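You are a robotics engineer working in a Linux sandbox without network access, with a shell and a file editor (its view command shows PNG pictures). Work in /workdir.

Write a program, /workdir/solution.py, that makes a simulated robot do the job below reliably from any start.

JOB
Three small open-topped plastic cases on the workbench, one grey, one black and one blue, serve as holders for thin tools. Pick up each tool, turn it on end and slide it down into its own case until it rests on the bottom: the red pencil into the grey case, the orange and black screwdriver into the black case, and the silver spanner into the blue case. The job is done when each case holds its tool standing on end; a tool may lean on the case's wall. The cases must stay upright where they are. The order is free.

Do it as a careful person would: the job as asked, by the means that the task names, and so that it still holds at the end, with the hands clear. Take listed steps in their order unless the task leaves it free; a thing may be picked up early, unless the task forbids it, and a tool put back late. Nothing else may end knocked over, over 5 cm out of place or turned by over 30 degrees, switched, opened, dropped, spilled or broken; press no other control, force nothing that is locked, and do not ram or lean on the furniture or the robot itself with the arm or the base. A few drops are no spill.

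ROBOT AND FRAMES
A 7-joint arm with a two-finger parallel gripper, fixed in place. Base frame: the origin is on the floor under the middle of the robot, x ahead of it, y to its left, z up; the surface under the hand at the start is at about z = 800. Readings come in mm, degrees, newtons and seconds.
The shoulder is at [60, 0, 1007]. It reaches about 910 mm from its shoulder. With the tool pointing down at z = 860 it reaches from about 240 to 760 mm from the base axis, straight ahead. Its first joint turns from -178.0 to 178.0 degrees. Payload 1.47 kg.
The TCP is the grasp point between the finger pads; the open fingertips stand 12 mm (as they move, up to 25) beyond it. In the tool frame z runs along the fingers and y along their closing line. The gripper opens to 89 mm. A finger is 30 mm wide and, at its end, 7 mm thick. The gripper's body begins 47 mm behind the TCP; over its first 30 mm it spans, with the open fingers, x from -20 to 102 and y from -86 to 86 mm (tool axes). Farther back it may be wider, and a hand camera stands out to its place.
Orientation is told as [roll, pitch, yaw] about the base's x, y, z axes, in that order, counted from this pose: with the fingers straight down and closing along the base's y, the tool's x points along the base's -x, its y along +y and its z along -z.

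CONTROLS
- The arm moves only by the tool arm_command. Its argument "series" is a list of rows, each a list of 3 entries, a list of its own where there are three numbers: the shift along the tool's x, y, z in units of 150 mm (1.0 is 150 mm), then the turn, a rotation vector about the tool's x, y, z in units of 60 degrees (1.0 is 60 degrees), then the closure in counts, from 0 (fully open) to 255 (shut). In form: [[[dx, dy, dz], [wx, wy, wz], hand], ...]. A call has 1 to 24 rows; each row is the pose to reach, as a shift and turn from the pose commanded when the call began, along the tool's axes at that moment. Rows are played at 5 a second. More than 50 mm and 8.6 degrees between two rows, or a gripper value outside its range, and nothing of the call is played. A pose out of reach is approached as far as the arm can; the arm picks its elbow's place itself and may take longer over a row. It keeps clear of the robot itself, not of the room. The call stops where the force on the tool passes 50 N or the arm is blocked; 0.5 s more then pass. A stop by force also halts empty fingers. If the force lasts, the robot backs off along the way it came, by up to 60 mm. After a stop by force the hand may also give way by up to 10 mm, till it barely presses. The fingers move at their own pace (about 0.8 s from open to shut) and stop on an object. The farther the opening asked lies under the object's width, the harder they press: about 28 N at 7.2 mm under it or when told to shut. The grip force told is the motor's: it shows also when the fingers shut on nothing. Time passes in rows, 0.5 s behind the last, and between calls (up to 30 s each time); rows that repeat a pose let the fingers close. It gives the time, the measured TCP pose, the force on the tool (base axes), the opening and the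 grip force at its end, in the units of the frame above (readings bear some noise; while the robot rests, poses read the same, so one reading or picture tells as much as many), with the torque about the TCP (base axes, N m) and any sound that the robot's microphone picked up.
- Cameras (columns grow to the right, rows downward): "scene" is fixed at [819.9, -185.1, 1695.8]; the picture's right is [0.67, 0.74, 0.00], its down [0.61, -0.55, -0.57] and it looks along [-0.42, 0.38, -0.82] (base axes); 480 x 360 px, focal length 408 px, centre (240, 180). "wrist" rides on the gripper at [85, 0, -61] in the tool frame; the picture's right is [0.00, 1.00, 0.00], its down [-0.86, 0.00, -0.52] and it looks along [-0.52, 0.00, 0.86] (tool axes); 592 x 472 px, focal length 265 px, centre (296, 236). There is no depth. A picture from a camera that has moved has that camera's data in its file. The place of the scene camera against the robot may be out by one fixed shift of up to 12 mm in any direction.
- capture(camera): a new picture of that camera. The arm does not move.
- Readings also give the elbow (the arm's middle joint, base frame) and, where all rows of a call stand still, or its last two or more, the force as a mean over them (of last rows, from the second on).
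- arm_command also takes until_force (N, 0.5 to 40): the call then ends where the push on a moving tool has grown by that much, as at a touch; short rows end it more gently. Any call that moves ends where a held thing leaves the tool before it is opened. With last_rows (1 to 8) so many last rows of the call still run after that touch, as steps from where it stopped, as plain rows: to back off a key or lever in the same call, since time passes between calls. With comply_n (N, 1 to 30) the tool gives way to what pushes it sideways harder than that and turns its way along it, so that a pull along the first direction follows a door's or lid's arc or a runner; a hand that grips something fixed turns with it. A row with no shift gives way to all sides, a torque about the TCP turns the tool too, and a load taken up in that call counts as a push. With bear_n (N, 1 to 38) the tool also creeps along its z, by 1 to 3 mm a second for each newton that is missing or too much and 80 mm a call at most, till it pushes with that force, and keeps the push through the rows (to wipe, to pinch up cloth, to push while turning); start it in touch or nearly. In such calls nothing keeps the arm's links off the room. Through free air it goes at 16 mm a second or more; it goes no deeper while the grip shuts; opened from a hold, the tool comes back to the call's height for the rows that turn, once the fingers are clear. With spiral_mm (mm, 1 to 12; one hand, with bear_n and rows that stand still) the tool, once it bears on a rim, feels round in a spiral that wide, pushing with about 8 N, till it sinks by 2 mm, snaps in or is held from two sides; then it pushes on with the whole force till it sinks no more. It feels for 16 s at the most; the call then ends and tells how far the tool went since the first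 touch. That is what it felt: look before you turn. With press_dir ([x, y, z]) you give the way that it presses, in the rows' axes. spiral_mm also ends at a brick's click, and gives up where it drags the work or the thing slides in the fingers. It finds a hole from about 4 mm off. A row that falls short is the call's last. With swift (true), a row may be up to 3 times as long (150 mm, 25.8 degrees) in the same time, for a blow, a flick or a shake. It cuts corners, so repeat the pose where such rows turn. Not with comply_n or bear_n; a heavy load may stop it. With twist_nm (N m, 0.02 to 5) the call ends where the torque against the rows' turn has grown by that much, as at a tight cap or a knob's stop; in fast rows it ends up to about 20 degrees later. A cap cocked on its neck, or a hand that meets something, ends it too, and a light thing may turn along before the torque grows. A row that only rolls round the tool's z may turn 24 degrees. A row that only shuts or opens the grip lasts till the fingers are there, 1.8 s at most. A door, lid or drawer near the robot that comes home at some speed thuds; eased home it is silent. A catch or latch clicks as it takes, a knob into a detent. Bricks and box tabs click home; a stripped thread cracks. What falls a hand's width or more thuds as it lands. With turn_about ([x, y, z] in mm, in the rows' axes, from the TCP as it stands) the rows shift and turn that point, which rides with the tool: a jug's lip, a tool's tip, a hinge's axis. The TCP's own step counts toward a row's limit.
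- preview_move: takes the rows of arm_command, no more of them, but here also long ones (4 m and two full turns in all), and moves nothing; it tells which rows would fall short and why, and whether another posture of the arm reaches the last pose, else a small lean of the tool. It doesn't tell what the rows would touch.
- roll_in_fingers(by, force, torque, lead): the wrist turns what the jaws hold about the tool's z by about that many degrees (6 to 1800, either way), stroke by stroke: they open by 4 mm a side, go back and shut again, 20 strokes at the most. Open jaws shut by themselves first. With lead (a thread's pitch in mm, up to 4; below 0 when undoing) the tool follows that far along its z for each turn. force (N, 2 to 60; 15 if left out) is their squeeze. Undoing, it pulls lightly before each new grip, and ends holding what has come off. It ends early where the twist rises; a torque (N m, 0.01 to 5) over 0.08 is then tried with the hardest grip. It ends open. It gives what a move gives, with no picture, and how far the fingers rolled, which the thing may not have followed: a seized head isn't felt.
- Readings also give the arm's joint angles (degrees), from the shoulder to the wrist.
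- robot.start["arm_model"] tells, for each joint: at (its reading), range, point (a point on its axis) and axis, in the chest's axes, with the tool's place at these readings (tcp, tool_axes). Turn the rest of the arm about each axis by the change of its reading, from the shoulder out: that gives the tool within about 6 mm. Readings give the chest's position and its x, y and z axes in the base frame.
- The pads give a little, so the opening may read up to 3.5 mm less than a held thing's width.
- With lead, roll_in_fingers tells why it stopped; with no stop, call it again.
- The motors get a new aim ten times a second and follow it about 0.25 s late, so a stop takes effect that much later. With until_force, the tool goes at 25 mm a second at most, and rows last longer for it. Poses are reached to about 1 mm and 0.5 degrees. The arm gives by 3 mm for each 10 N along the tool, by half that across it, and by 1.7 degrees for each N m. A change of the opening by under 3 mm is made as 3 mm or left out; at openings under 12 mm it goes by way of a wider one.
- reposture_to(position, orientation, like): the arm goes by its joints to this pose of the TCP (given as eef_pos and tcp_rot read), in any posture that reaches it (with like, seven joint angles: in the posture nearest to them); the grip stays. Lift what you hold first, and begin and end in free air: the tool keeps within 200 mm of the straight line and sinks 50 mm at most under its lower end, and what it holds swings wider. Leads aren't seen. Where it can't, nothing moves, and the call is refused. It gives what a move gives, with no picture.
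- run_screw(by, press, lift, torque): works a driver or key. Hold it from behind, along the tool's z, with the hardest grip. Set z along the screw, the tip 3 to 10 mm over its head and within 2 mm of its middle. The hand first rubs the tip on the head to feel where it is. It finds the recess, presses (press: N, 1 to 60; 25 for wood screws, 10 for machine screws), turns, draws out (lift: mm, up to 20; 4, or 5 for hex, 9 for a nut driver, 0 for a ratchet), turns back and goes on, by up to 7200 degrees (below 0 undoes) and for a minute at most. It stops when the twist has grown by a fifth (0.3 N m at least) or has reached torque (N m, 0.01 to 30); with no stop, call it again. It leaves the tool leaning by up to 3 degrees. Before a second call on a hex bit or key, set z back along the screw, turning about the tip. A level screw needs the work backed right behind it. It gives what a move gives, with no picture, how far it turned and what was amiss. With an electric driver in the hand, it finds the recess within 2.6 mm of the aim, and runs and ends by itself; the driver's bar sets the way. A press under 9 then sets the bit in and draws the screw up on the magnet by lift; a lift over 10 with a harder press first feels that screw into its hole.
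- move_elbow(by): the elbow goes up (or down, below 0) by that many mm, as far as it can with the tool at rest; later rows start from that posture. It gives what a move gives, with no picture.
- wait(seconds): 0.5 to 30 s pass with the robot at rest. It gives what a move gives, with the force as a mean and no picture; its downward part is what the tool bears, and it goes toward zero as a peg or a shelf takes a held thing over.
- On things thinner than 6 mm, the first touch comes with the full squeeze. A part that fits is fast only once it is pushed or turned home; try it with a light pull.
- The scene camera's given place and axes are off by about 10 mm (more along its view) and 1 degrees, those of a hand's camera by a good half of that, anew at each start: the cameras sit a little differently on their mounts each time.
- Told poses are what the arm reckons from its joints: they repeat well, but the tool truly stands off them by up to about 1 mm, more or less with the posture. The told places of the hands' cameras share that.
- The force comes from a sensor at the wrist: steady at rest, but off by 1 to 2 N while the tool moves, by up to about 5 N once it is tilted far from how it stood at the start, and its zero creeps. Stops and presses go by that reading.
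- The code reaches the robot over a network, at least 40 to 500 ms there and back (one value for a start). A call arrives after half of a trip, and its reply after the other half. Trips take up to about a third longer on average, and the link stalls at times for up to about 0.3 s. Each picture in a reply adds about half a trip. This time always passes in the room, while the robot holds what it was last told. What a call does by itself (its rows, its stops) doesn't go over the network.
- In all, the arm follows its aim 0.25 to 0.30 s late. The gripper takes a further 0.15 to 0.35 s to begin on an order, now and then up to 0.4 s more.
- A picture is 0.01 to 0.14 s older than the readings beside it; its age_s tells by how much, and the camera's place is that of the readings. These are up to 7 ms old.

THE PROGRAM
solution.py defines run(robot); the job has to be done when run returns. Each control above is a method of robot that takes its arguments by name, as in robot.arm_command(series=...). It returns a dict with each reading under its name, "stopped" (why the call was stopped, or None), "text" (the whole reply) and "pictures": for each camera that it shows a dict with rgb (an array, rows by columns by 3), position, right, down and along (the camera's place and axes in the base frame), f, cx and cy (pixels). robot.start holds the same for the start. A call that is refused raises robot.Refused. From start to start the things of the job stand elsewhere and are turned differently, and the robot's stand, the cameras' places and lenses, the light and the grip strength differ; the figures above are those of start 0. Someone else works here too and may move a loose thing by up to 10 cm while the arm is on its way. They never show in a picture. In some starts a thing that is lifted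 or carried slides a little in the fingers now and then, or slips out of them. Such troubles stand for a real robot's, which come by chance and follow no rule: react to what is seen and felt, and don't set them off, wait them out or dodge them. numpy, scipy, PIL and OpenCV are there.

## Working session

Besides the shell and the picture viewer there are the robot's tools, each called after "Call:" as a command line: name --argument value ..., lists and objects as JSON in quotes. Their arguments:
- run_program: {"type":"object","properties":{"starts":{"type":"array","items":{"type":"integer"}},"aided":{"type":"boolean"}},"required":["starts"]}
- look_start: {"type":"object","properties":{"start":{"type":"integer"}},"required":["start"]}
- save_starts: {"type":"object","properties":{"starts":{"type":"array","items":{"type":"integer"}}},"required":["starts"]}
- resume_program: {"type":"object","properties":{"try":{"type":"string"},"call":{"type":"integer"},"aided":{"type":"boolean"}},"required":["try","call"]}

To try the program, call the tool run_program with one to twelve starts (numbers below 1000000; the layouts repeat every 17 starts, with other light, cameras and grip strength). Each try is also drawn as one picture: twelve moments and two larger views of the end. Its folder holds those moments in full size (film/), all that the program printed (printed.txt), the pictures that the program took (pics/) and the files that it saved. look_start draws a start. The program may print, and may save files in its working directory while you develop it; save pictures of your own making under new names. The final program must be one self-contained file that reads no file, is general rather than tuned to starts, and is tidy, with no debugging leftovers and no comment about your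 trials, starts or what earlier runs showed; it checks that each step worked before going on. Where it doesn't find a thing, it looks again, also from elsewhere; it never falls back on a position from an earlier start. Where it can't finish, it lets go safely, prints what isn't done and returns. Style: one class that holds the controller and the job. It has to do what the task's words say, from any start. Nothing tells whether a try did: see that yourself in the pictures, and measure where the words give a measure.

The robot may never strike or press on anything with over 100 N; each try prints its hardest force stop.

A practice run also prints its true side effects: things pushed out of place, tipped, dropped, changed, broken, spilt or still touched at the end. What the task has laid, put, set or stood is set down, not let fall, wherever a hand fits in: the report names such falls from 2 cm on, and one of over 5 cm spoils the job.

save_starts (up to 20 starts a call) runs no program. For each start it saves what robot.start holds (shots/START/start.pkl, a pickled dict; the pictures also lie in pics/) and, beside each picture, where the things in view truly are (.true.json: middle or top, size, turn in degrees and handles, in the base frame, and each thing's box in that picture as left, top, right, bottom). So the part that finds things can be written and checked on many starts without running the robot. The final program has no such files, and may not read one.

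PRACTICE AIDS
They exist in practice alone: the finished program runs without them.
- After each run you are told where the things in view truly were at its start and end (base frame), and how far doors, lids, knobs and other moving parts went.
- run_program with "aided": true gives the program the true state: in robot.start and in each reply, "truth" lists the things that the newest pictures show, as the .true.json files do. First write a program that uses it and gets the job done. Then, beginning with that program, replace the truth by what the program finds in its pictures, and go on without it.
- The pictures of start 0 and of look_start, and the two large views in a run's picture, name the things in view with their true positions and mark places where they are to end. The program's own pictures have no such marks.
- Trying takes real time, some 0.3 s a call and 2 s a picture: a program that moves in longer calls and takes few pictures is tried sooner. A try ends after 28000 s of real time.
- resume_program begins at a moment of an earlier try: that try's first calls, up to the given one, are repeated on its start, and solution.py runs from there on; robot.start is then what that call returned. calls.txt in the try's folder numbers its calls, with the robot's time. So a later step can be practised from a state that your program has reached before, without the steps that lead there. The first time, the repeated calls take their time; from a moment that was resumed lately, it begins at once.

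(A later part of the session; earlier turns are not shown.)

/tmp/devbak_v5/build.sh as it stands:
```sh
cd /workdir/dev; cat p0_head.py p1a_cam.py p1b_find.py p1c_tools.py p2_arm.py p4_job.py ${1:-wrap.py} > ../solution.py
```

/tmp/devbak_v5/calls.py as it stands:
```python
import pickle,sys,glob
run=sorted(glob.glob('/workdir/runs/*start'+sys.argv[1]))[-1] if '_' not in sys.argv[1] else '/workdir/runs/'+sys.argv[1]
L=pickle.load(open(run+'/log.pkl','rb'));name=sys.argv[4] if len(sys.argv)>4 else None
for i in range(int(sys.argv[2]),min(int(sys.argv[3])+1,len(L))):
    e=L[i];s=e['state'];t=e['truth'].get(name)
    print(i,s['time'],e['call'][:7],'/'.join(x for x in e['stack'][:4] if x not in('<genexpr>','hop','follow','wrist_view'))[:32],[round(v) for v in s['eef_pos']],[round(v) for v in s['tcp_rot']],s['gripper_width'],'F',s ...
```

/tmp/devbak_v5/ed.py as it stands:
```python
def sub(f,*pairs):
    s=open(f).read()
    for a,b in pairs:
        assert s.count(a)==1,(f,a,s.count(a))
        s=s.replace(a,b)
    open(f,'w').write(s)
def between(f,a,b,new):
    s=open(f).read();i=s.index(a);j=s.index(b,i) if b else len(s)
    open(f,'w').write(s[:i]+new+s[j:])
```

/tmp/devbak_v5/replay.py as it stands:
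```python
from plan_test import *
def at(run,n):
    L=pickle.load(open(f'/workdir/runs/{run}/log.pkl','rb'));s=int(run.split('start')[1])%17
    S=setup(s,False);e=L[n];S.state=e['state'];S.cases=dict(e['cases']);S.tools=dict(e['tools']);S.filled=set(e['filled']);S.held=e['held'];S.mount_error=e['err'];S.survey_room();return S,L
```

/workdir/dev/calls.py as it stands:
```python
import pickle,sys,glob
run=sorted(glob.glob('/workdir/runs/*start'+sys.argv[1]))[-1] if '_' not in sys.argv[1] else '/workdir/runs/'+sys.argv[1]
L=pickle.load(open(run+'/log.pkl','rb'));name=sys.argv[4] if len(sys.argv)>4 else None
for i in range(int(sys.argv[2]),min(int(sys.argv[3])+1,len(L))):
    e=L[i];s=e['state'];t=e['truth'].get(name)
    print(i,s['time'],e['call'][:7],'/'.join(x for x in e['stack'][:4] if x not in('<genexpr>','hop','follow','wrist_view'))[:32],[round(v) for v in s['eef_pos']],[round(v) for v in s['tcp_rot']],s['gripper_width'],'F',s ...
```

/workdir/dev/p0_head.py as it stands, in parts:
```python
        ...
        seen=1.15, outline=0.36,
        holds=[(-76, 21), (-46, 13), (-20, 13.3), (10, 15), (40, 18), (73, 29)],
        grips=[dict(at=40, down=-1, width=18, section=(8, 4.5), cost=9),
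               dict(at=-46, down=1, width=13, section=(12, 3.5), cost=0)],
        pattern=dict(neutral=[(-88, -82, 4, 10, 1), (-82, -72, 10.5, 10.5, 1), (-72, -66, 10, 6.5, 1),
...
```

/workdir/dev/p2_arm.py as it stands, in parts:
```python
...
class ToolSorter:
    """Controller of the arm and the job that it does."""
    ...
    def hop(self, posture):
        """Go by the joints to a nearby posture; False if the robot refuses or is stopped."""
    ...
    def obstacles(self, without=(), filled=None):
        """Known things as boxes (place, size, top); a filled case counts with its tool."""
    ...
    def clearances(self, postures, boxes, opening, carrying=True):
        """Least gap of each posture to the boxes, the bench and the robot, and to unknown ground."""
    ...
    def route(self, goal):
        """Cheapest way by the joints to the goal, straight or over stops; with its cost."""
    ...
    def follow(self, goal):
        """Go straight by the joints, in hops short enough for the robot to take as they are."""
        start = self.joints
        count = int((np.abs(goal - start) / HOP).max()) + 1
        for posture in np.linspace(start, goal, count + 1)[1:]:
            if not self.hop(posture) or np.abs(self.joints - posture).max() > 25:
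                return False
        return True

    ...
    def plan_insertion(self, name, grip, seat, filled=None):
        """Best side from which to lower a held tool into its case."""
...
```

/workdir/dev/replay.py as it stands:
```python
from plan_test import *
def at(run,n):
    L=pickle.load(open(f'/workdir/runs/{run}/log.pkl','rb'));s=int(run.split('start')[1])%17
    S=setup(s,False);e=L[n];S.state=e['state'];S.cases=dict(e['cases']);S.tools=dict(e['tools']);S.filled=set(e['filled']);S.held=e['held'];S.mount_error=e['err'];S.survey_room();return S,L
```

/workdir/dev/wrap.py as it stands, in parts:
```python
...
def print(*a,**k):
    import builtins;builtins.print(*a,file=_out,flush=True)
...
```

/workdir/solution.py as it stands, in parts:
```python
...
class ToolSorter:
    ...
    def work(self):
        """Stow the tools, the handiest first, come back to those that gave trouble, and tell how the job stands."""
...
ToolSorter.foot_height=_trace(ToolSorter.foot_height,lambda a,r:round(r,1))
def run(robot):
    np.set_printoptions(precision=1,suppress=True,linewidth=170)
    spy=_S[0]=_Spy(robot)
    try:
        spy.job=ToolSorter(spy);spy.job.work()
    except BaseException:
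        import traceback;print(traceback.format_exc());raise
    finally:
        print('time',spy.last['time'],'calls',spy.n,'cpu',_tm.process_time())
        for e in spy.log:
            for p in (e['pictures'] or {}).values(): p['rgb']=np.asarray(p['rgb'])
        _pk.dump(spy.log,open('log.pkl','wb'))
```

Call:
run_program --starts '[169,170,171,172,173,174,175,176,177,181,182,184]' --aided true

```text
start 169: the program ran to its end; ended at 279 s after 127 calls; force stops 0; side effects: none; picture: runs/018_start169/film.png
truly, at the start (base frame, mm): pencil middle [397.0, -175.0, 804.0], turned -176.0 degrees; rivet case middle [525.0, -512.0, 865.0], turned 175.0 degrees; cross screwdriver middle [352.0, -388.0, 815.0], turned -175.0 degrees; drill bit case middle [718.0, -147.0, 853.0], turned -169.0 degrees; spanner middle [372.0, -523.0, 804.0], turned -137.0 degrees; driver bit case middle [560.0, -278.0, 855.0], turned 96.0 degrees
truly, at the end (base frame, mm): pencil middle [533.0, -540.0, 890.0], turned -39.0 degrees; rivet case middle [525.0, -512.0, 865.0], turned 175.0 degrees; cross screwdriver middle [739.0, -163.0, 906.0], turned -39.0 degrees; drill bit case middle [718.0, -147.0, 853.0], turned -168.0 degrees; spanner middle [584.0, -289.0, 889.0], turned 146.0 degrees; driver bit case middle [560.0, -278.0, 855.0], turned 96.0 degrees; feeder jar middle [816.0, -680.0, 886.0], turned 180.0 degrees

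start 170: the program ran to its end; ended at 297 s after 139 calls; force stops 0; side effects: none; picture: runs/018_start170/film.png
truly, at the start (base frame, mm): pencil middle [508.0, 484.0, 804.0], turned 166.0 degrees; rivet case middle [660.0, -52.0, 865.0], turned -81.0 degrees; cross screwdriver middle [332.0, 336.0, 815.0], turned -38.0 degrees; drill bit case middle [484.0, 170.0, 853.0], turned -84.0 degrees; spanner middle [543.0, -61.0, 804.0], turned 77.0 degrees; driver bit case middle [614.0, 360.0, 855.0], turned -73.0 degrees
truly, at the end (base frame, mm): pencil middle [684.0, -37.0, 889.0], turned 47.0 degrees; rivet case middle [660.0, -52.0, 865.0], turned -81.0 degrees; cross screwdriver middle [507.0, 154.0, 905.0], turned -33.0 degrees; drill bit case middle [484.0, 170.0, 853.0], turned -84.0 degrees; spanner middle [643.0, 357.0, 889.0], turned 152.0 degrees; driver bit case middle [614.0, 360.0, 855.0], turned -73.0 degrees; feeder jar middle [766.0, -30.0, 886.0], turned 180.0 degrees; feeder jar middle [867.0, 22.0, 886.0], turned 180.0 degrees; feeder jar lid middle [766.0, -30.0, 807.0], turned 180.0 degrees; feeder jar lid middle [867.0, 22.0, 807.0], turned 180.0 degrees

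start 171: the program ran to its end; ended at 275 s after 127 calls; force stops 0; side effects: none; picture: runs/018_start171/film.png
truly, at the start (base frame, mm): pencil middle [221.0, 506.0, 804.0], turned -90.0 degrees; rivet case middle [713.0, 418.0, 865.0], turned -155.0 degrees; cross screwdriver middle [503.0, 472.0, 815.0], turned 24.0 degrees; drill bit case middle [356.0, 605.0, 853.0], turned 37.0 degrees; spanner middle [590.0, 287.0, 804.0], turned 102.0 degrees; driver bit case middle [549.0, 663.0, 855.0], turned -129.0 degrees
truly, at the end (base frame, mm): pencil middle [735.0, 400.0, 890.0], turned -29.0 degrees; rivet case middle [713.0, 418.0, 865.0], turned -155.0 degrees; cross screwdriver middle [359.0, 632.0, 906.0], turned 82.0 degrees; drill bit case middle [356.0, 605.0, 853.0], turned 37.0 degrees; spanner middle [539.0, 688.0, 889.0], turned -84.0 degrees; driver bit case middle [549.0, 663.0, 855.0], turned -130.0 degrees; feeder jar middle [846.0, 521.0, 886.0], turned -135.0 degrees; feeder jar lid middle [846.0, 521.0, 807.0], turned -135.0 degrees; feeder jar middle [880.0, 629.0, 886.0], turned -135.0 degrees

start 172: the program ran to its end; ended at 430 s after 218 calls; force stops 0; side effects: none; picture: runs/018_start172/film.png
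truly, at the start (base frame, mm): pencil middle [160.0, 552.0, 804.0], turned -10.0 degrees; rivet case middle [601.0, 455.0, 865.0], turned -153.0 degrees; cross screwdriver middle [247.0, 389.0, 815.0], turned -127.0 degrees; drill bit case middle [321.0, 696.0, 853.0], turned 93.0 degrees; spanner middle [469.0, 284.0, 804.0], turned 118.0 degrees; driver bit case middle [363.0, 530.0, 855.0], turned 133.0 degrees
truly, at the end (base frame, mm): pencil middle [599.0, 484.0, 889.0], turned -106.0 degrees; rivet case middle [601.0, 456.0, 865.0], turned -153.0 degrees; cross screwdriver middle [340.0, 715.0, 906.0], turned 45.0 degrees; drill bit case middle [321.0, 696.0, 853.0], turned 93.0 degrees; spanner middle [378.0, 534.0, 880.0], turned -155.0 degrees; driver bit case middle [364.0, 530.0, 855.0], turned 134.0 degrees; feeder jar middle [775.0, 450.0, 886.0], turned -135.0 degrees; feeder jar middle [810.0, 558.0, 886.0], turned -135.0 degrees; feeder jar lid middle [775.0, 450.0, 807.0], turned -135.0 degrees; feeder jar lid middle [810.0, 558.0, 807.0], turned -135.0 degrees

start 173: the program ran to its end; ended at 353 s after 163 calls; force stops 0; side effects: none; picture: runs/018_start173/film.png
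truly, at the start (base frame, mm): pencil middle [493.0, 101.0, 804.0], turned -103.0 degrees; rivet case middle [618.0, -333.0, 865.0], turned -26.0 degrees; cross screwdriver middle [379.0, 94.0, 815.0], turned -108.0 degrees; drill bit case middle [618.0, 110.0, 853.0], turned 68.0 degrees; spanner middle [338.0, -407.0, 804.0], turned -32.0 degrees; driver bit case middle [509.0, -135.0, 855.0], turned -71.0 degrees; hand brush middle [580.0, 330.0, 839.0], turned 174.0 degrees; glue bottle middle [280.0, 400.0, 887.0], turned -150.0 degrees
truly, at the end (base frame, mm): pencil middle [641.0, -314.0, 890.0], turned 20.0 degrees; rivet case middle [618.0, -333.0, 865.0], turned -27.0 degrees; cross screwdriver middle [645.0, 122.0, 905.0], turned 29.0 degrees; drill bit case middle [618.0, 110.0, 853.0], turned 68.0 degrees; spanner middle [537.0, -140.0, 889.0], turned 157.0 degrees; driver bit case middle [510.0, -135.0, 855.0], turned -71.0 degrees; feeder jar middle [716.0, -380.0, 886.0], turned 180.0 degrees; feeder jar middle [817.0, -328.0, 886.0], turned 180.0 degrees; feeder jar lid middle [716.0, -380.0, 807.0], turned 180.0 degrees; feeder jar lid middle [817.0, -328.0, 807.0], turned 180.0 degrees; lower nuc lid middle [953.0, -74.0, 1056.0], turned -155.0 degrees; upper nuc box middle [953.0, -74.0, 1188.0], turned -155.0 degrees; hive frame middle [968.0, -107.0, 1194.0], turned -155.0 degrees; hive frame middle [954.0, -73.0, 1194.0], turned -155.0 degrees; hive frame middle [984.0, -140.0, 1194.0], turned -155.0 degrees

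start 174: the program ran to its end; ended at 300 s after 152 calls; force stops 0; side effects: none; picture: runs/018_start174/film.png
truly, at the start (base frame, mm): pencil middle [293.0, 530.0, 804.0], turned 48.0 degrees; rivet case middle [573.0, 573.0, 865.0], turned -141.0 degrees; cross screwdriver middle [539.0, 267.0, 815.0], turned 50.0 degrees; drill bit case middle [493.0, 697.0, 853.0], turned 171.0 degrees; spanner middle [556.0, 405.0, 804.0], turned -115.0 degrees; driver bit case middle [679.0, 381.0, 855.0], turned -45.0 degrees
truly, at the end (base frame, mm): pencil middle [598.0, 558.0, 889.0], turned -178.0 degrees; rivet case middle [573.0, 573.0, 865.0], turned -141.0 degrees; cross screwdriver middle [514.0, 714.0, 906.0], turned 37.0 degrees; drill bit case middle [493.0, 697.0, 853.0], turned 171.0 degrees; spanner middle [709.0, 393.0, 890.0], turned -1.0 degrees; driver bit case middle [683.0, 383.0, 855.0], turned -44.0 degrees; feeder jar middle [846.0, 521.0, 886.0], turned -135.0 degrees; feeder jar middle [880.0, 629.0, 886.0], turned -135.0 degrees; feeder jar lid middle [846.0, 521.0, 807.0], turned -135.0 degrees

start 175: the program ran to its end; ended at 264 s after 127 calls; force stops 0; side effects: none; picture: runs/018_start175/film.png
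truly, at the start (base frame, mm): pencil middle [130.0, 648.0, 804.0], turned 22.0 degrees; rivet case middle [569.0, 387.0, 865.0], turned 158.0 degrees; cross screwdriver middle [287.0, 460.0, 815.0], turned -166.0 degrees; drill bit case middle [300.0, 815.0, 853.0], turned -25.0 degrees; spanner middle [425.0, 326.0, 804.0], turned 15.0 degrees; driver bit case middle [598.0, 625.0, 855.0], turned 75.0 degrees
truly, at the end (base frame, mm): pencil middle [589.0, 409.0, 890.0], turned 23.0 degrees; rivet case middle [569.0, 388.0, 865.0], turned 158.0 degrees; cross screwdriver middle [292.0, 840.0, 905.0], turned 109.0 degrees; drill bit case middle [300.0, 815.0, 853.0], turned -25.0 degrees; spanner middle [626.0, 629.0, 889.0], turned -149.0 degrees; driver bit case middle [598.0, 625.0, 855.0], turned 75.0 degrees; feeder jar middle [775.0, 591.0, 886.0], turned -135.0 degrees

start 176: the program ran to its end; ended at 237 s after 121 calls; force stops 0; side effects: none; picture: runs/018_start176/film.png
truly, at the start (base frame, mm): pencil middle [81.0, 512.0, 804.0], turned -98.0 degrees; rivet case middle [639.0, 426.0, 865.0], turned 11.0 degrees; cross screwdriver middle [288.0, 390.0, 815.0], turned -171.0 degrees; drill bit case middle [229.0, 658.0, 853.0], turned 154.0 degrees; spanner middle [527.0, 169.0, 804.0], turned 177.0 degrees; driver bit case middle [398.0, 504.0, 855.0], turned -161.0 degrees
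truly, at the end (base frame, mm): pencil middle [646.0, 453.0, 890.0], turned 64.0 degrees; rivet case middle [639.0, 426.0, 865.0], turned 10.0 degrees; cross screwdriver middle [225.0, 681.0, 906.0], turned 105.0 degrees; drill bit case middle [229.0, 657.0, 853.0], turned 154.0 degrees; spanner middle [405.0, 531.0, 890.0], turned -106.0 degrees; driver bit case middle [398.0, 504.0, 855.0], turned -161.0 degrees; feeder jar middle [775.0, 450.0, 886.0], turned -135.0 degrees; feeder jar middle [810.0, 558.0, 886.0], turned -135.0 degrees; feeder jar lid middle [775.0, 450.0, 807.0], turned -135.0 degrees; feeder jar lid middle [810.0, 558.0, 807.0], turned -135.0 degrees

start 177: the program ran to its end; ended at 312 s after 150 calls; force stops 0; side effects: none; picture: runs/018_start177/film.png
truly, at the start (base frame, mm): pencil middle [409.0, 212.0, 804.0], turned 165.0 degrees; rivet case middle [647.0, -316.0, 865.0], turned -121.0 degrees; cross screwdriver middle [512.0, 31.0, 815.0], turned -88.0 degrees; drill bit case middle [692.0, -35.0, 853.0], turned -42.0 degrees; spanner middle [427.0, -323.0, 804.0], turned 42.0 degrees; driver bit case middle [592.0, 183.0, 855.0], turned 97.0 degrees
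truly, at the end (base frame, mm): pencil middle [676.0, -320.0, 890.0], turned 10.0 degrees; rivet case middle [647.0, -316.0, 865.0], turned -121.0 degrees; cross screwdriver middle [721.0, -31.0, 905.0], turned 2.0 degrees; drill bit case middle [692.0, -35.0, 853.0], turned -42.0 degrees; spanner middle [615.0, 199.0, 889.0], turned -139.0 degrees; driver bit case middle [592.0, 183.0, 855.0], turned 97.0 degrees; feeder jar middle [816.0, -280.0, 886.0], turned 180.0 degrees; feeder jar lid middle [816.0, -280.0, 807.0], turned 180.0 degrees; feeder jar middle [917.0, -228.0, 886.0], turned 180.0 degrees; sandpaper middle [645.0, -593.0, 801.0], its own corners [[724.0, -568.0, 800.0], [632.0, -511.0, 800.0], [566.0, -618.0, 800.0], [658.0, -674.0, 800.0]], 100% lying open

start 181: the program ran to its end; ended at 249 s after 124 calls; force stops 0; side effects: none; picture: runs/018_start181/film.png
truly, at the start (base frame, mm): pencil middle [498.0, 320.0, 804.0], turned -119.0 degrees; rivet case middle [701.0, -96.0, 865.0], turned 148.0 degrees; cross screwdriver middle [426.0, 101.0, 815.0], turned -92.0 degrees; drill bit case middle [572.0, 121.0, 853.0], turned -154.0 degrees; spanner middle [529.0, -47.0, 804.0], turned -94.0 degrees; driver bit case middle [670.0, 300.0, 855.0], turned -71.0 degrees
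truly, at the end (base frame, mm): pencil middle [724.0, -80.0, 889.0], turned 13.0 degrees; rivet case middle [701.0, -96.0, 865.0], turned 148.0 degrees; cross screwdriver middle [589.0, 108.0, 906.0], turned -38.0 degrees; drill bit case middle [572.0, 121.0, 853.0], turned -153.0 degrees; spanner middle [700.0, 300.0, 890.0], turned -23.0 degrees; driver bit case middle [670.0, 300.0, 855.0], turned -71.0 degrees; feeder jar middle [816.0, -80.0, 886.0], turned 180.0 degrees; feeder jar lid middle [816.0, -80.0, 807.0], turned 180.0 degrees; feeder jar middle [917.0, -28.0, 886.0], turned 180.0 degrees; feeder jar lid middle [917.0, -28.0, 807.0], turned 180.0 degrees; sandpaper middle [645.0, -392.0, 801.0], its own corners [[724.0, -367.0, 800.0], [632.0, -311.0, 800.0], [567.0, -418.0, 800.0], [659.0, -474.0, 800.0]], 100% lying open

start 182: the program ran to its end; ended at 379 s after 165 calls; force stops 0; side effects: none; picture: runs/018_start182/film.png
truly, at the start (base frame, mm): pencil middle [333.0, 506.0, 804.0], turned 70.0 degrees; rivet case middle [664.0, 195.0, 865.0], turned -140.0 degrees; cross screwdriver middle [562.0, 312.0, 815.0], turned -25.0 degrees; drill bit case middle [486.0, 480.0, 853.0], turned -35.0 degrees; spanner middle [532.0, 123.0, 804.0], turned 142.0 degrees; driver bit case middle [626.0, 442.0, 855.0], turned 95.0 degrees
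truly, at the end (base frame, mm): pencil middle [689.0, 181.0, 889.0], turned 173.0 degrees; rivet case middle [664.0, 195.0, 865.0], turned -140.0 degrees; cross screwdriver middle [512.0, 487.0, 905.0], turned 12.0 degrees; drill bit case middle [486.0, 480.0, 853.0], turned -35.0 degrees; spanner middle [650.0, 456.0, 889.0], turned -122.0 degrees; driver bit case middle [626.0, 442.0, 855.0], turned 95.0 degrees; feeder jar middle [846.0, 379.0, 886.0], turned -135.0 degrees; feeder jar lid middle [846.0, 379.0, 807.0], turned -135.0 degrees

start 184: the program ran to its end; ended at 243 s after 119 calls; force stops 0; side effects: none; picture: runs/018_start184/film.png
truly, at the start (base frame, mm): pencil middle [269.0, 624.0, 804.0], turned 128.0 degrees; rivet case middle [725.0, 417.0, 865.0], turned 156.0 degrees; cross screwdriver middle [276.0, 498.0, 815.0], turned -52.0 degrees; drill bit case middle [418.0, 572.0, 853.0], turned -124.0 degrees; spanner middle [487.0, 349.0, 804.0], turned 165.0 degrees; driver bit case middle [708.0, 541.0, 855.0], turned -128.0 degrees
truly, at the end (base frame, mm): pencil middle [724.0, 388.0, 889.0], turned 107.0 degrees; rivet case middle [725.0, 417.0, 865.0], turned 156.0 degrees; cross screwdriver middle [443.0, 576.0, 906.0], turned 16.0 degrees; drill bit case middle [418.0, 572.0, 853.0], turned -124.0 degrees; spanner middle [735.0, 534.0, 889.0], turned -172.0 degrees; driver bit case middle [708.0, 541.0, 855.0], turned -128.0 degrees
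```

```bash
cd /workdir/dev; python summ2.py 018 | grep -v "! .*left the tool" | cut -c1-170
```

```text
== 018_start169 time 278.2 calls 127 scre:1822/79 span:455/78 penc:143/82 feet ['7.2', '2.1', '6.6'] grips ['penc62', 'scre30', 'span-46']
== 018_start170 time 296.1 calls 139 scre:1601/76 span:670/78 penc:226/82 feet ['5.0', '1.1', '3.3'] grips ['penc62', 'scre30', 'span-46']
   Setback with the screwdriver: the fingers missed it.
    PICK 35 screwdriver {at: 30, down: -1, tilt: 15, skew: 0} 17.1
== 018_start171 time 274.8 calls 127 scre:1703/79 span:459/77 penc:183/83 feet ['6.7', '0.8', '3.8'] grips ['penc62', 'scre30', 'span-46']
== 018_start172 time 429.3 calls 218 scre:1715/78 span:1074/121 penc:151/83 feet ['7.3', '8.6'] grips ['penc-62', 'scre30', 'span-46']
    23 pick trace_tool screwdriver err [ 53.9 -41.5 8.6] 0.14
   Setback with the screwdriver: it is no longer where it lay.
   Setback with the spanner: it slipped out of the fingers.
   Setback with the spanner: it slipped out of the fingers.
   Setback with the spanner: it slipped out of the fingers.
    PICK 135 spanner {at: -46, down: 1, tilt: 8, skew: 0} 10.4
    152 see_seat trace_held spanner -46 seat [-2.2 22.9 -2.5] 0.53 err [ 2.5 -0.9 -1.8] tilt 93 w 12.2
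   Setback with the spanner: it slipped out of the fingers.
    164 seek_case find_case grey err [-0. 5.3 0.8] 0.72
   Setback with the pencil: it slipped out of the fingers.
== 018_start173 time 352.6 calls 163 scre:1909/80 span:476/101 penc:203/83 feet ['7.0', '2.7', '5.3'] grips ['penc62', 'scre30', 'span-46']
   Setback with the screwdriver: the fingers missed it.
   Setback with the spanner: it slipped out of the fingers.
== 018_start174 time 300.1 calls 152 scre:1951/79 span:411/79 penc:208/82 feet ['6.6', '5.9', '8.3'] grips ['penc-62', 'scre30', 'span40']
    PICK 18 screwdriver {at: 30, down: -1, tilt: 8, skew: 0} 8.7
   Setback with the screwdriver: the fingers missed it.
    98 see_seat trace_held spanner 40 seat [ 8.5 21.3 3.3] 0.65 err [ 2.6 2.2 -1.8] tilt 92 w 16.3
== 018_start175 time 263.6 calls 127 scre:1905/78 span:530/77 penc:168/83 feet ['10.3', '2.6', '5.7'] grips ['penc62', 'scre30', 'span-46']
== 018_start176 time 237.3 calls 121 scre:1767/82 span:440/81 penc:177/82 feet ['5.7', '3.3', '4.8'] grips ['penc62', 'scre30', 'span-46']
== 018_start177 time 311.6 calls 150 scre:1640/77 span:421/79 penc:143/83 feet ['7.5', '2.1', '3.5'] grips ['penc62', 'scre30', 'span-46']
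   Setback with the spanner: it was not brought to its case.
== 018_start181 time 248.6 calls 124 scre:1769/82 span:479/80 penc:216/81 feet ['7.2', '7.6', '4.4'] grips ['penc62', 'scre30', 'span40']
    16 seek_tool spot_tool pencil err [-15.1 -24.4 180. ] 0.23
== 018_start182 time 378.9 calls 165 scre:1819/77 span:542/77 penc:167/82 feet ['5.4', '3.1', '7.2'] grips ['penc-62', 'scre30', 'span-46']
    PICK 16 screwdriver {at: 30, down: -1, tilt: 8, skew: 0} 12.9
    65 see_seat trace_held spanner -46 seat [-7.8 21.5 4.3] 0.27 err [-27.2 -0.3 -39.9] tilt 47 w 14.0
   Setback with the spanner: it does not sit in the fingers as it should.
    88 see_seat trace_held spanner -46 seat [-11.4 22.1 -1.8] 0.24 err [-30.9 -0.1 -44.5] tilt 47 w 14.0
   Setback with the spanner: it does not sit in the fingers as it should.
== 018_start184 time 242.2 calls 119 span:610/77 penc:146/84 scre:1776/80 feet ['2.5', '5.8', '6.3'] grips ['penc-62', 'scre30', 'span-46']
```

View /workdir/runs/018_start172/film.png

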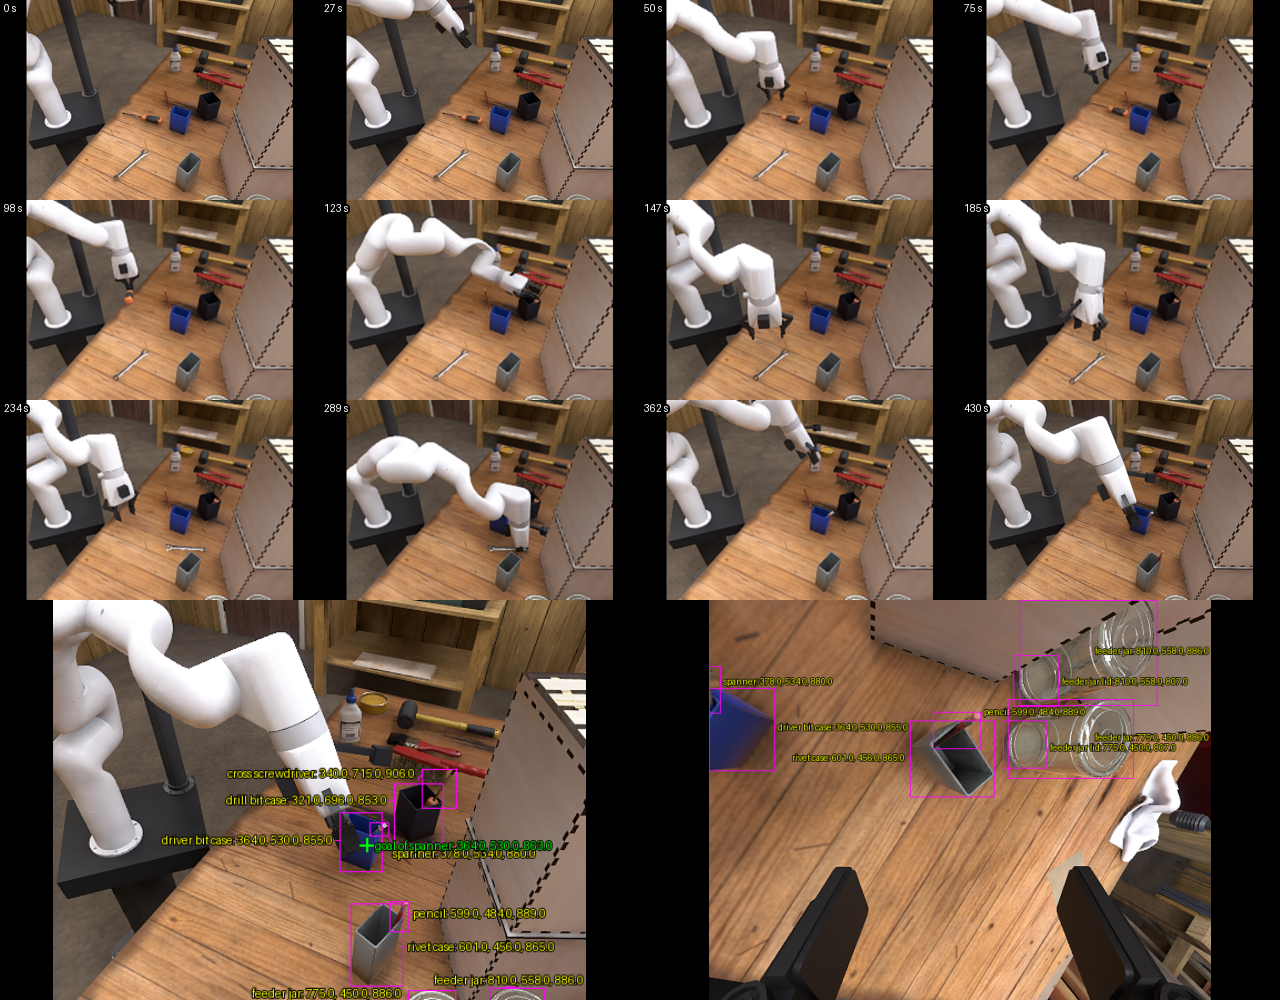

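```bash
cd /workdir/dev; grep -n -B6 -A6 "not brought" ../runs/018_start177/dev.txt | cut -c1-150; grep "spanner" ../runs/018_start182/dev.txt | cut -c1-150; python calls.py 182 56 72 spanner
```

```text
26-   50 seek_case find_case blue err [-1.4 -1.3  0.5] 0.81
27-   52 seek_tool spot_tool spanner err [-0.7  0.5  0.5] 0.96
28-   52 seek_tool spot_tool pencil none
29-   55 pick trace_tool spanner err [0.7 0.9 0.2] 1.07
30-   62 see_seat trace_held spanner -46 seat [-0.6 22.   0.1] 0.96 err [-1.9 -0.4  0.5] tilt 1 w 13.2
31-   64 see_seat trace_held spanner -46 seat [-0.4 22.   0.2] 0.91 err [-2.3 -0.8 -0.1] tilt 1 w 13.2
32:Setback with the spanner: it was not brought to its case.
33-   80 seek_case find_case blue err [-2.   3.3  0. ] 0.84
34-   82 seek_tool spot_tool spanner err [-0.3  1.2  0.2] 0.82
35-   82 seek_tool spot_tool pencil none
36-   85 pick trace_tool spanner err [-1.3  0.1  0. ] 0.94
37-   92 see_seat trace_held spanner -46 seat [-1.4 22.   0.2] 0.89 err [-2.4 -0.7  0.5] tilt 1 w 13.5
38-   94 see_seat trace_held spanner -46 seat [-1.5 22.2  0.3] 0.97 err [-1.8 -1.2  0.4] tilt 1 w 13.5
   11 survey find_tool spanner err [ 2.7 -0.  -0.4] 0.87
   16 seek_tool spot_tool spanner err [ 0.9 -1.  -0.5] 0.56
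   52 seek_tool spot_tool spanner err [ 1.4 -0.4 -0.3] 0.90
   56 pick trace_tool spanner err [-0.5 -0.5 -0.1] 0.99
   63 see_seat trace_held spanner -46 seat [-2.2 21.9 -0.2] 0.84 err [-1.2 -0.7  0.6] tilt 1 w 14.0
   65 see_seat trace_held spanner -46 seat [-7.8 21.5  4.3] 0.27 err [-27.2  -0.3 -39.9] tilt 47 w 14.0
Setback with the spanner: it does not sit in the fingers as it should.
   76 seek_tool spot_tool spanner err [ 1.4 -1.4 -0.1] 1.00
   79 pick trace_tool spanner err [ 0.3 -0.2 -0.4] 0.99
   86 see_seat trace_held spanner -46 seat [-2.1 21.5 -0.2] 0.91 err [-0.7 -0.3  0.4] tilt 1 w 14.0
   88 see_seat trace_held spanner -46 seat [-11.4  22.1  -1.8] 0.24 err [-30.9  -0.1 -44.5] tilt 47 w 14.0
Setback with the spanner: it does not sit in the fingers as it should.
   99 seek_tool spot_tool spanner err [ 0.9 -0.8 -0.2] 0.98
   102 pick trace_tool spanner err [-0.   0.  -0.2] 0.97
   109 see_seat trace_held spanner -46 seat [-0.8 21.   0.6] 0.89 err [-0.4 -1.   0. ] tilt 1 w 13.6
   111 see_seat trace_held spanner -46 seat [ 0.3 20.5  1. ] 0.90 err [ 0.5 -1.4 -0.9] tilt 1 w 13.6
   116 see_seat trace_held spanner -46 seat [-1.9 20.4  0.5] 0.74 err [-1.2 -1.2 -1.2] tilt 90 w 13.6
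   129 stands_in_case change_in_case spanner 542 tilt 77 z [803.0, 975.0]
The spanner stands in the blue case.
56 130.2 capture pick/pick/stow [570, 94, 896] [0, 0, 141] 50.4 F -0.4  ([532, 123, 804], 142.0, 1)
57 132.9 arm_com set_fingers/pick/pick/stow [570, 94, 896] [0, 0, 142] 35.2 F -0.5  
58 134.3 arm_com move/pick/pick/stow [568, 94, 871] [0, 0, 142] 35.2 F 0.0  
59 137.3 arm_com move/pick/pick/stow [568, 94, 834] [0, 0, 142] 35.2 F -0.1  
60 139.8 arm_com move/pick/pick/stow [568, 94, 824] [0, 0, 142] 35.2 F 0.8 in row 9: the force on the tool chang 
61 141.0 arm_com move/pick/pick/stow [568, 94, 826] [0, 0, 142] 35.2 F 0.2  
62 143.1 arm_com set_fingers/pick/pick/stow [568, 94, 825] [0, 0, 142] 14.0 F -0.1  
63 143.1 capture see_seat/stow/attempt [568, 94, 825] [0, 0, 142] 14.0 F -0.1  ([531, 122, 804], 143.0, 1)
64 147.1 arm_com move/rise/stow/attempt [568, 94, 936] [0, 0, 142] 14.0 F -1.1  
65 147.1 capture see_seat/stow/attempt [568, 94, 936] [0, 0, 142] 14.0 F -1.1  ([547, 109, 870], 143.0, 47)
66 152.9 repostu travel [528, 124, 936] [0, 0, 120] 14.0 F -0.8  
67 154.8 arm_com move/lay_down/recover/attempt [528, 124, 886] [0, 0, 120] 13.6 F -0.3  
68 160.1 arm_com move/lay_down/recover/attempt [528, 124, 825] [0, 0, 120] 13.6 F 0.9 in row 23: the force on the tool chan 
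69 162.1 arm_com set_fingers/release/lay_down/rec [528, 124, 825] [0, 0, 120] 33.6 F -0.2  
70 165.0 arm_com move/rise/release/lay_down [528, 124, 986] [0, 0, 120] 33.6 F -0.4  
71 167.3 arm_com set_fingers/release/lay_down/rec [528, 124, 985] [0, 0, 120] 88.8 F -0.3  
72 169.6 repostu travel [566, 417, 1082] [-8, 19, 175] 88.8 F -0.7  
```

```bash
cd /workdir/dev; python calls.py 177 63 74 spanner; cat > k2.py <<'E'
from replay import *
np.set_printoptions(precision=0,suppress=True,linewidth=200)
S,L=at('018_start177',64);S.held=L[65]['held']
for k in range(4):
    p=S.plan_insertion(*S.held);print(S.joints,p)
    for j in range(2): print(S.route(p['posture']))
print(S.clearances(np.array([S.joints,p['posture']]),S.obstacles(),S.spread))
for n in range(65,70): print(L[n]['args'].get('like') and np.array(L[n]['args']['like']),np.array(L[n]['state']['joint angles']))
E
export OMP_NUM_THREADS=1 OPENBLAS_NUM_THREADS=1; python k2.py
```

```text
63 129.4 arm_com move/rise/stow/attempt [394, -353, 936] [0, 0, 42] 13.2 F -0.7  
64 129.4 capture see_seat/stow/attempt [394, -353, 936] [0, 0, 42] 13.2 F -0.7  ([426, -323, 914], 43.0, 1)
65 135.6 repostu travel [395, -216, 929] [-26, -23, 117] 13.2 F -0.6  
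66 138.1 repostu travel [433, -127, 997] [-63, 37, 160] 13.2 F -0.5  
67 140.3 repostu travel [537, -2, 1043] [-64, 66, 172] 13.2 F -0.7  
68 141.9 repostu travel [581, 161, 1085] [-53, 90, -170] 13.2 F -0.7  
69 145.1 repostu travel [581, 161, 1085] [31, 90, -85] 13.2 F -0.6  
70 147.3 repostu travel [581, 161, 1085] [32, 90, -84] 13.2 F -0.6  
71 150.5 repostu travel [487, -113, 1073] [-82, 53, 142] 13.2 F -0.2  
72 152.1 repostu travel [420, 15, 951] [-36, 24, -154] 13.2 F -0.9  
73 153.8 repostu travel [425, 39, 935] [0, 0, -120] 13.2 F -0.7  
74 155.5 arm_com move/lay_down/recover/attempt [425, 39, 887] [0, 0, -120] 13.2 F -0.4  
[-41.   5.  -5. 116.   0.  59.  91.] {'azimuth': np.float64(63.88954041577568), 'posture': array([  -6.,    0.,    1.,  130.,  104.,   74., -132.]), 'cost': np.float64(2.891680618340195)}
([array([  5., -12.,   6., 138.,  58.,  81., -34.]), array([  -6.,    0.,    1.,  130.,  104.,   74., -132.])], np.float64(20.521012127048387))
([array([ -3.,  -2., -13., 129.,  46.,  89.,   5.]), array([ -21.,    8.,   -9.,  111.,   74.,   97., -104.]), array([  -6.,    0.,    1.,  130.,  104.,   74., -132.])], np.float64(22.22577038845563))
[-41.   5.  -5. 116.   0.  59.  91.] {'azimuth': np.float64(63.88954041577568), 'posture': array([  -5.,    0.,   -0.,  130.,  104.,   74., -132.]), 'cost': np.float64(2.891478162078972)}
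([array([-22.,  -8., -11., 140.,  31.,  39.,  35.]), array([-37., -19.,  18., 148.,  68.,  84., -59.]), array([  -5.,    0.,   -0.,  130.,  104.,   74., -132.])], np.float64(18.848724400761874))
([array([ 23., -19.,  -1., 146.,  36.,  48.,  -9.]), array([-37., -13., -10., 142.,  68.,  78., -55.]), array([  -5.,    0.,   -0.,  130.,  104.,   74., -132.])], np.float64(18.282245416415687))
[-41.   5.  -5. 116.   0.  59.  91.] {'azimuth': np.float64(63.88954041577568), 'posture': array([  -2.,    0.,   -4.,  130.,  104.,   74., -132.]), 'cost': np.float64(2.893436430181185)}
([array([-13., -11.,  -1., 139.,  10.,  44.,  52.]), array([-21.,  -3., -20., 128.,  75.,  78., -70.]), array([  -2.,    0.,   -4.,  130.,  104.,   74., -132.])], np.float64(16.58787125262811))
([array([-28.,  -7.,   7., 116.,  22.,  66.,  38.]), array([-15., -11.,  -8., 128.,  44.,  81., -19.]), array([  -2.,    0.,   -4.,  130.,  104.,   74., -132.])], np.float64(19.775141450334225))
[-41.   5.  -5. 116.   0.  59.  91.] {'azimuth': np.float64(63.88954041577568), 'posture': array([  -0.,    0.,   -5.,  130.,  104.,   74., -132.]), 'cost': np.float64(2.8952207321526204)}
([array([ -1., -26.,  -6., 146.,  51.,  66., -14.]), array([  -0.,    0.,   -5.,  130.,  104.,   74., -132.])], np.float64(19.681051362664768))
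([array([-19.,  -8.,  -3., 141.,  38.,  63.,  39.]), array([  6., -12.,  -7., 148.,  85.,  85., -84.]), array([  -0.,    0.,   -5.,  130.,  104.,   74., -132.])], np.float64(20.191038040584527))
(array([94., 20.]), array([-33.,  55.]))
[-47.  -1.  -2. 127.  32.  73.   4.] [-39.  -1. -11. 127.  32.  72.   4.]
[-53.  -6.   1. 138.  64.  87. -84.] [-50.  -6.  -3. 138.  64.  86. -84.]
[ -23.   -3.   -6.  134.   84.   80. -108.] [ -37.   -3.    7.  134.   84.   81. -108.]
[   4.    0.   -9.  130.  104.   74. -132.] [ -24.    0.   18.  130.  104.   74. -132.]
[   4.    0.   -9.  130.  104.   74. -132.] [ -24.   -0.   18.  130.  104.   74. -132.]
```

```bash
cd /workdir/dev; python - <<'E'
from ed import *
sub('p2_arm.py',('''            if not self.hop(posture) or np.abs(self.joints - posture).max() > 25:
''','''            # The first and third joints can stand in for each other, so only the others have to agree.
            if not self.hop(posture) or np.delete(np.abs(self.joints - posture), [0, 2]).max() > 25:
'''))
sub('p0_head.py',('dict(at=-46, down=1, width=13,','dict(at=-43, down=1, width=13,'),('(-46, 13), (-20','(-43, 13), (-20'))
open('p9_run.py','w').write('''

def run(robot):
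    ToolSorter(robot).work()
''')
E
sh build.sh p9_run.py; cd ..; awk 'length>118{print FILENAME":"FNR": "length}' solution.py; python - <<'E'
import ast,re,collections
s=open('/workdir/solution.py').read();t=ast.parse(s)
names=[n.name for n in ast.walk(t) if isinstance(n,(ast.FunctionDef,ast.ClassDef))]+[x.id for n in t.body if isinstance(n,ast.Assign) for x in n.targets]+['contextlib','functools','itertools','warnings','ndimage','optimize','spatial']
names+=list({n.attr for n in ast.walk(t) if isinstance(n,ast.Attribute) and isinstance(n.ctx,ast.Store)})
print([n for n in names if len(re.findall(r'\b'+n+r'\b',s))<2])
for f in ast.walk(t):
    if isinstance(f,ast.FunctionDef):
        st={n.id for n in ast.walk(f) if isinstance(n,ast.Name) and isinstance(n.ctx,ast.Store)}|{a.arg for a in f.args.args}
        ld={n.id for n in ast.walk(f) if isinstance(n,ast.Name) and isinstance(n.ctx,ast.Load)}
        if st-ld-{'_','self'}: print(f.name,st-ld)
print(len(s.split('\n')))
E
sed -n '1,110p' solution.py
```

```text
solution.py:1036: 119
solution.py:1041: 132
solution.py:1089: 121
solution.py:1380: 122
solution.py:1401: 120
['__init__']
1522
"""Stand the pencil, the screwdriver and the spanner on end in their cases.

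Each tool is taken from above near one end, the hand is turned level so that the tool hangs
upright, and the tool is lowered into its case until it touches the bottom. Things are found
with the wrist camera, which is first calibrated on the grain of the bench.
Units are mm, degrees and newtons; places are in the robot's base frame.
"""
import contextlib
import functools
import itertools
import warnings

import cv2
import numpy as np
from scipy import ndimage, optimize, spatial
from scipy.spatial.transform import Rotation

UP = np.array([0.0, 0.0, 1.0])
HAND_DOWN = np.diag([-1.0, 1.0, -1.0])
BENCH = 800.0
FULL_OPENING = 88.8
FINGER_REACH = 25.0
FINGER_WIDTH = 30.0

CASE_OF = {"pencil": "grey", "screwdriver": "black", "spanner": "blue"}

# Outer size of each case: across, along, height.
CASES = {"grey": (44, 75, 131), "black": (71, 75, 106), "blue": (47, 75, 111)}
CASE_WALL = 3.0
CASE_FLOOR = 4.0

# Places along a tool are counted from its middle towards its head (point or open jaw).
# On the bench its axis is axis_z high at the middle and dips towards the head.
# Heft is the cost of having to carry it past a filled case, and swing the most that it droops in the hand.
# A grip has: its place, the end that goes down (+1 is the head), the width between the fingers,
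# the section of what goes into the case (half the flat part, corner radius) and a cost.
# Holds (place, width) serve only to shift a tool that lies too awkwardly for its grips.
# Seen and outline are the least scores on the bench: of colours and edges together, and of edges alone.
# Patterns are bands of colour seen from above: from, to, half widths at both ends, strength.
# Paint gives tell-tale colours, with bands that show them or must not: from, to, height, weight.
TOOLS = {
    "pencil": dict(
        length=173, width=8, height=8, axis_z=4, dip=0, balance=0, heft=0, swing=20,
        seen=0.85, outline=0.24,
        holds=[(-70, 7.5), (-35, 7.5), (0, 7.5), (35, 7.5), (68, 7.5)],
        grips=[dict(at=62, down=-1, width=7.5, section=(0, 4), cost=0),
               dict(at=-62, down=1, width=7.5, section=(0, 4), cost=0)],
        pattern=dict(red=[(-86, -76, 3.5, 3.5, 0.4), (-62, 73, 3.8, 3.8, 1)],
                     shiny=[(-76, -62, 3, 3, 0.8)]),
        paint=dict(red=[(-83, -78, 3, 0.15), (-58, 0, 3, 0.075), (0, 70, 3, 0.075),
                        (-125, -90, 0, -0.15), (88, 125, 0, -0.15)])),
    "screwdriver": dict(
        length=204, width=34, height=31, axis_z=13.5, dip=2, balance=-40, heft=7, swing=35,
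        seen=1.28, outline=0.4,
        holds=[(-78, 33), (-52, 33), (22, 6), (48, 6), (74, 6)],
        grips=[dict(at=at, down=-1, width=6, section=(0, 18), cost=(at - 30) / 7) for at in (30, 41, 52)],
        pattern=dict(orange=[(-104, -88, 10, 16, 0.7), (-25, 0, 12, 13, 0.7)],
                     neutral=[(-88, -48, 16, 16, 1), (-48, -25, 16, 12, 1), (0, 101, 3, 3, 0.9)]),
        paint=dict(warm=[(-17, -5, 12, 0.3), (-62, -31, 15, -0.3)],
                   neutral=[(84, 97, 0, 0.15), (106, 122, 0, -0.15)])),
    "spanner": dict(
        length=174, width=30, height=9, axis_z=4, dip=0, balance=10, heft=1, swing=45,
        seen=1.15, outline=0.36,
        holds=[(-76, 21), (-43, 13), (-20, 13.3), (10, 15), (40, 18), (73, 29)],
        grips=[dict(at=40, down=-1, width=18, section=(8, 4.5), cost=9),
               dict(at=-43, down=1, width=13, section=(12, 3.5), cost=0)],
        pattern=dict(neutral=[(-88, -82, 4, 10, 1), (-82, -72, 10.5, 10.5, 1), (-72, -66, 10, 6.5, 1),
                              (-66, 20, 5.5, 6, 1), (20, 60, 6, 7.5, 1), (60, 70, 7.5, 14.5, 1),
                              (70, 84, 14.5, 12, 1), (-83, -71, 6, 6, 0.3), (69, 87, 6.5, 6.5, 0.1)],
                     orange=[], red=[]),
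        paint=dict(neutral=[(-60, 60, 2, 0.05)])),
    "spanner on edge": dict(
        length=174, width=12, axis_z=14, dip=0, seen=1.5,
        pattern=dict(neutral=[(-87, -68, 5, 5, 1), (-68, 64, 3.2, 3.2, 1), (64, 86, 4.5, 4.5, 1)],
                     orange=[], red=[])),
}

# Spheres (x, y, z, radius) in the tool frame that cover the gripper, its camera and the wrist.
HAND_SPHERES = np.array(
    [(0, y, -55, 23) for y in (-30, 0, 30)] + [(0, y, -92, 32) for y in (-25, 25)]
    + [(0, 0, -128, 44), (0, 0, -170, 47), (0, 0, -215, 49), (0, 0, -260, 51)]
    + [(-38, 0, -100, 30), (86, 0, -66, 24), (55, 0, -100, 15)], float)
MAST = np.array([-90.0, 170.0])

HOP = np.array([50, 40, 50, 40, 50, 40, 100])
SPARE_OPENING = 22.0
HOVER = 70.0
LIFT = 110.0
ABOVE_RIM = 40.0
LEAN = 7.0
RETREAT = 70.0
ATTEMPTS = 6
ROUNDS = 2
BLOCKED = 1000.0

# Least scores at which a thing counts as seen.
HINT = 0.45
CASE_SEEN = 0.55
PATTERN_SEEN = 0.62
SEAT_SEEN = 0.42
LENGTH_SEEN = 1.5

# Stations of the hand for looking over the bench: angle from the way to the cases, distance
# from the shoulder, height, turn of the camera's side from outward, and tilt of the fingers.
SWEEPS = ([(0, 400, 340, 110, 0), (-27, 460, 350, 0, 37), (-3, 500, 310, 0, 44), (21, 460, 350, 0, 37)],
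          [(48, 450, 300, -30, 25), (14, 520, 300, 0, 25), (-20, 520, 300, 0, 25), (-54, 450, 300, 30, 25)])

MAP_ORIGIN = np.array([-500.0, -1100.0])
MAP_CELL = 5.0
MAP_SHAPE = (440, 340)
```

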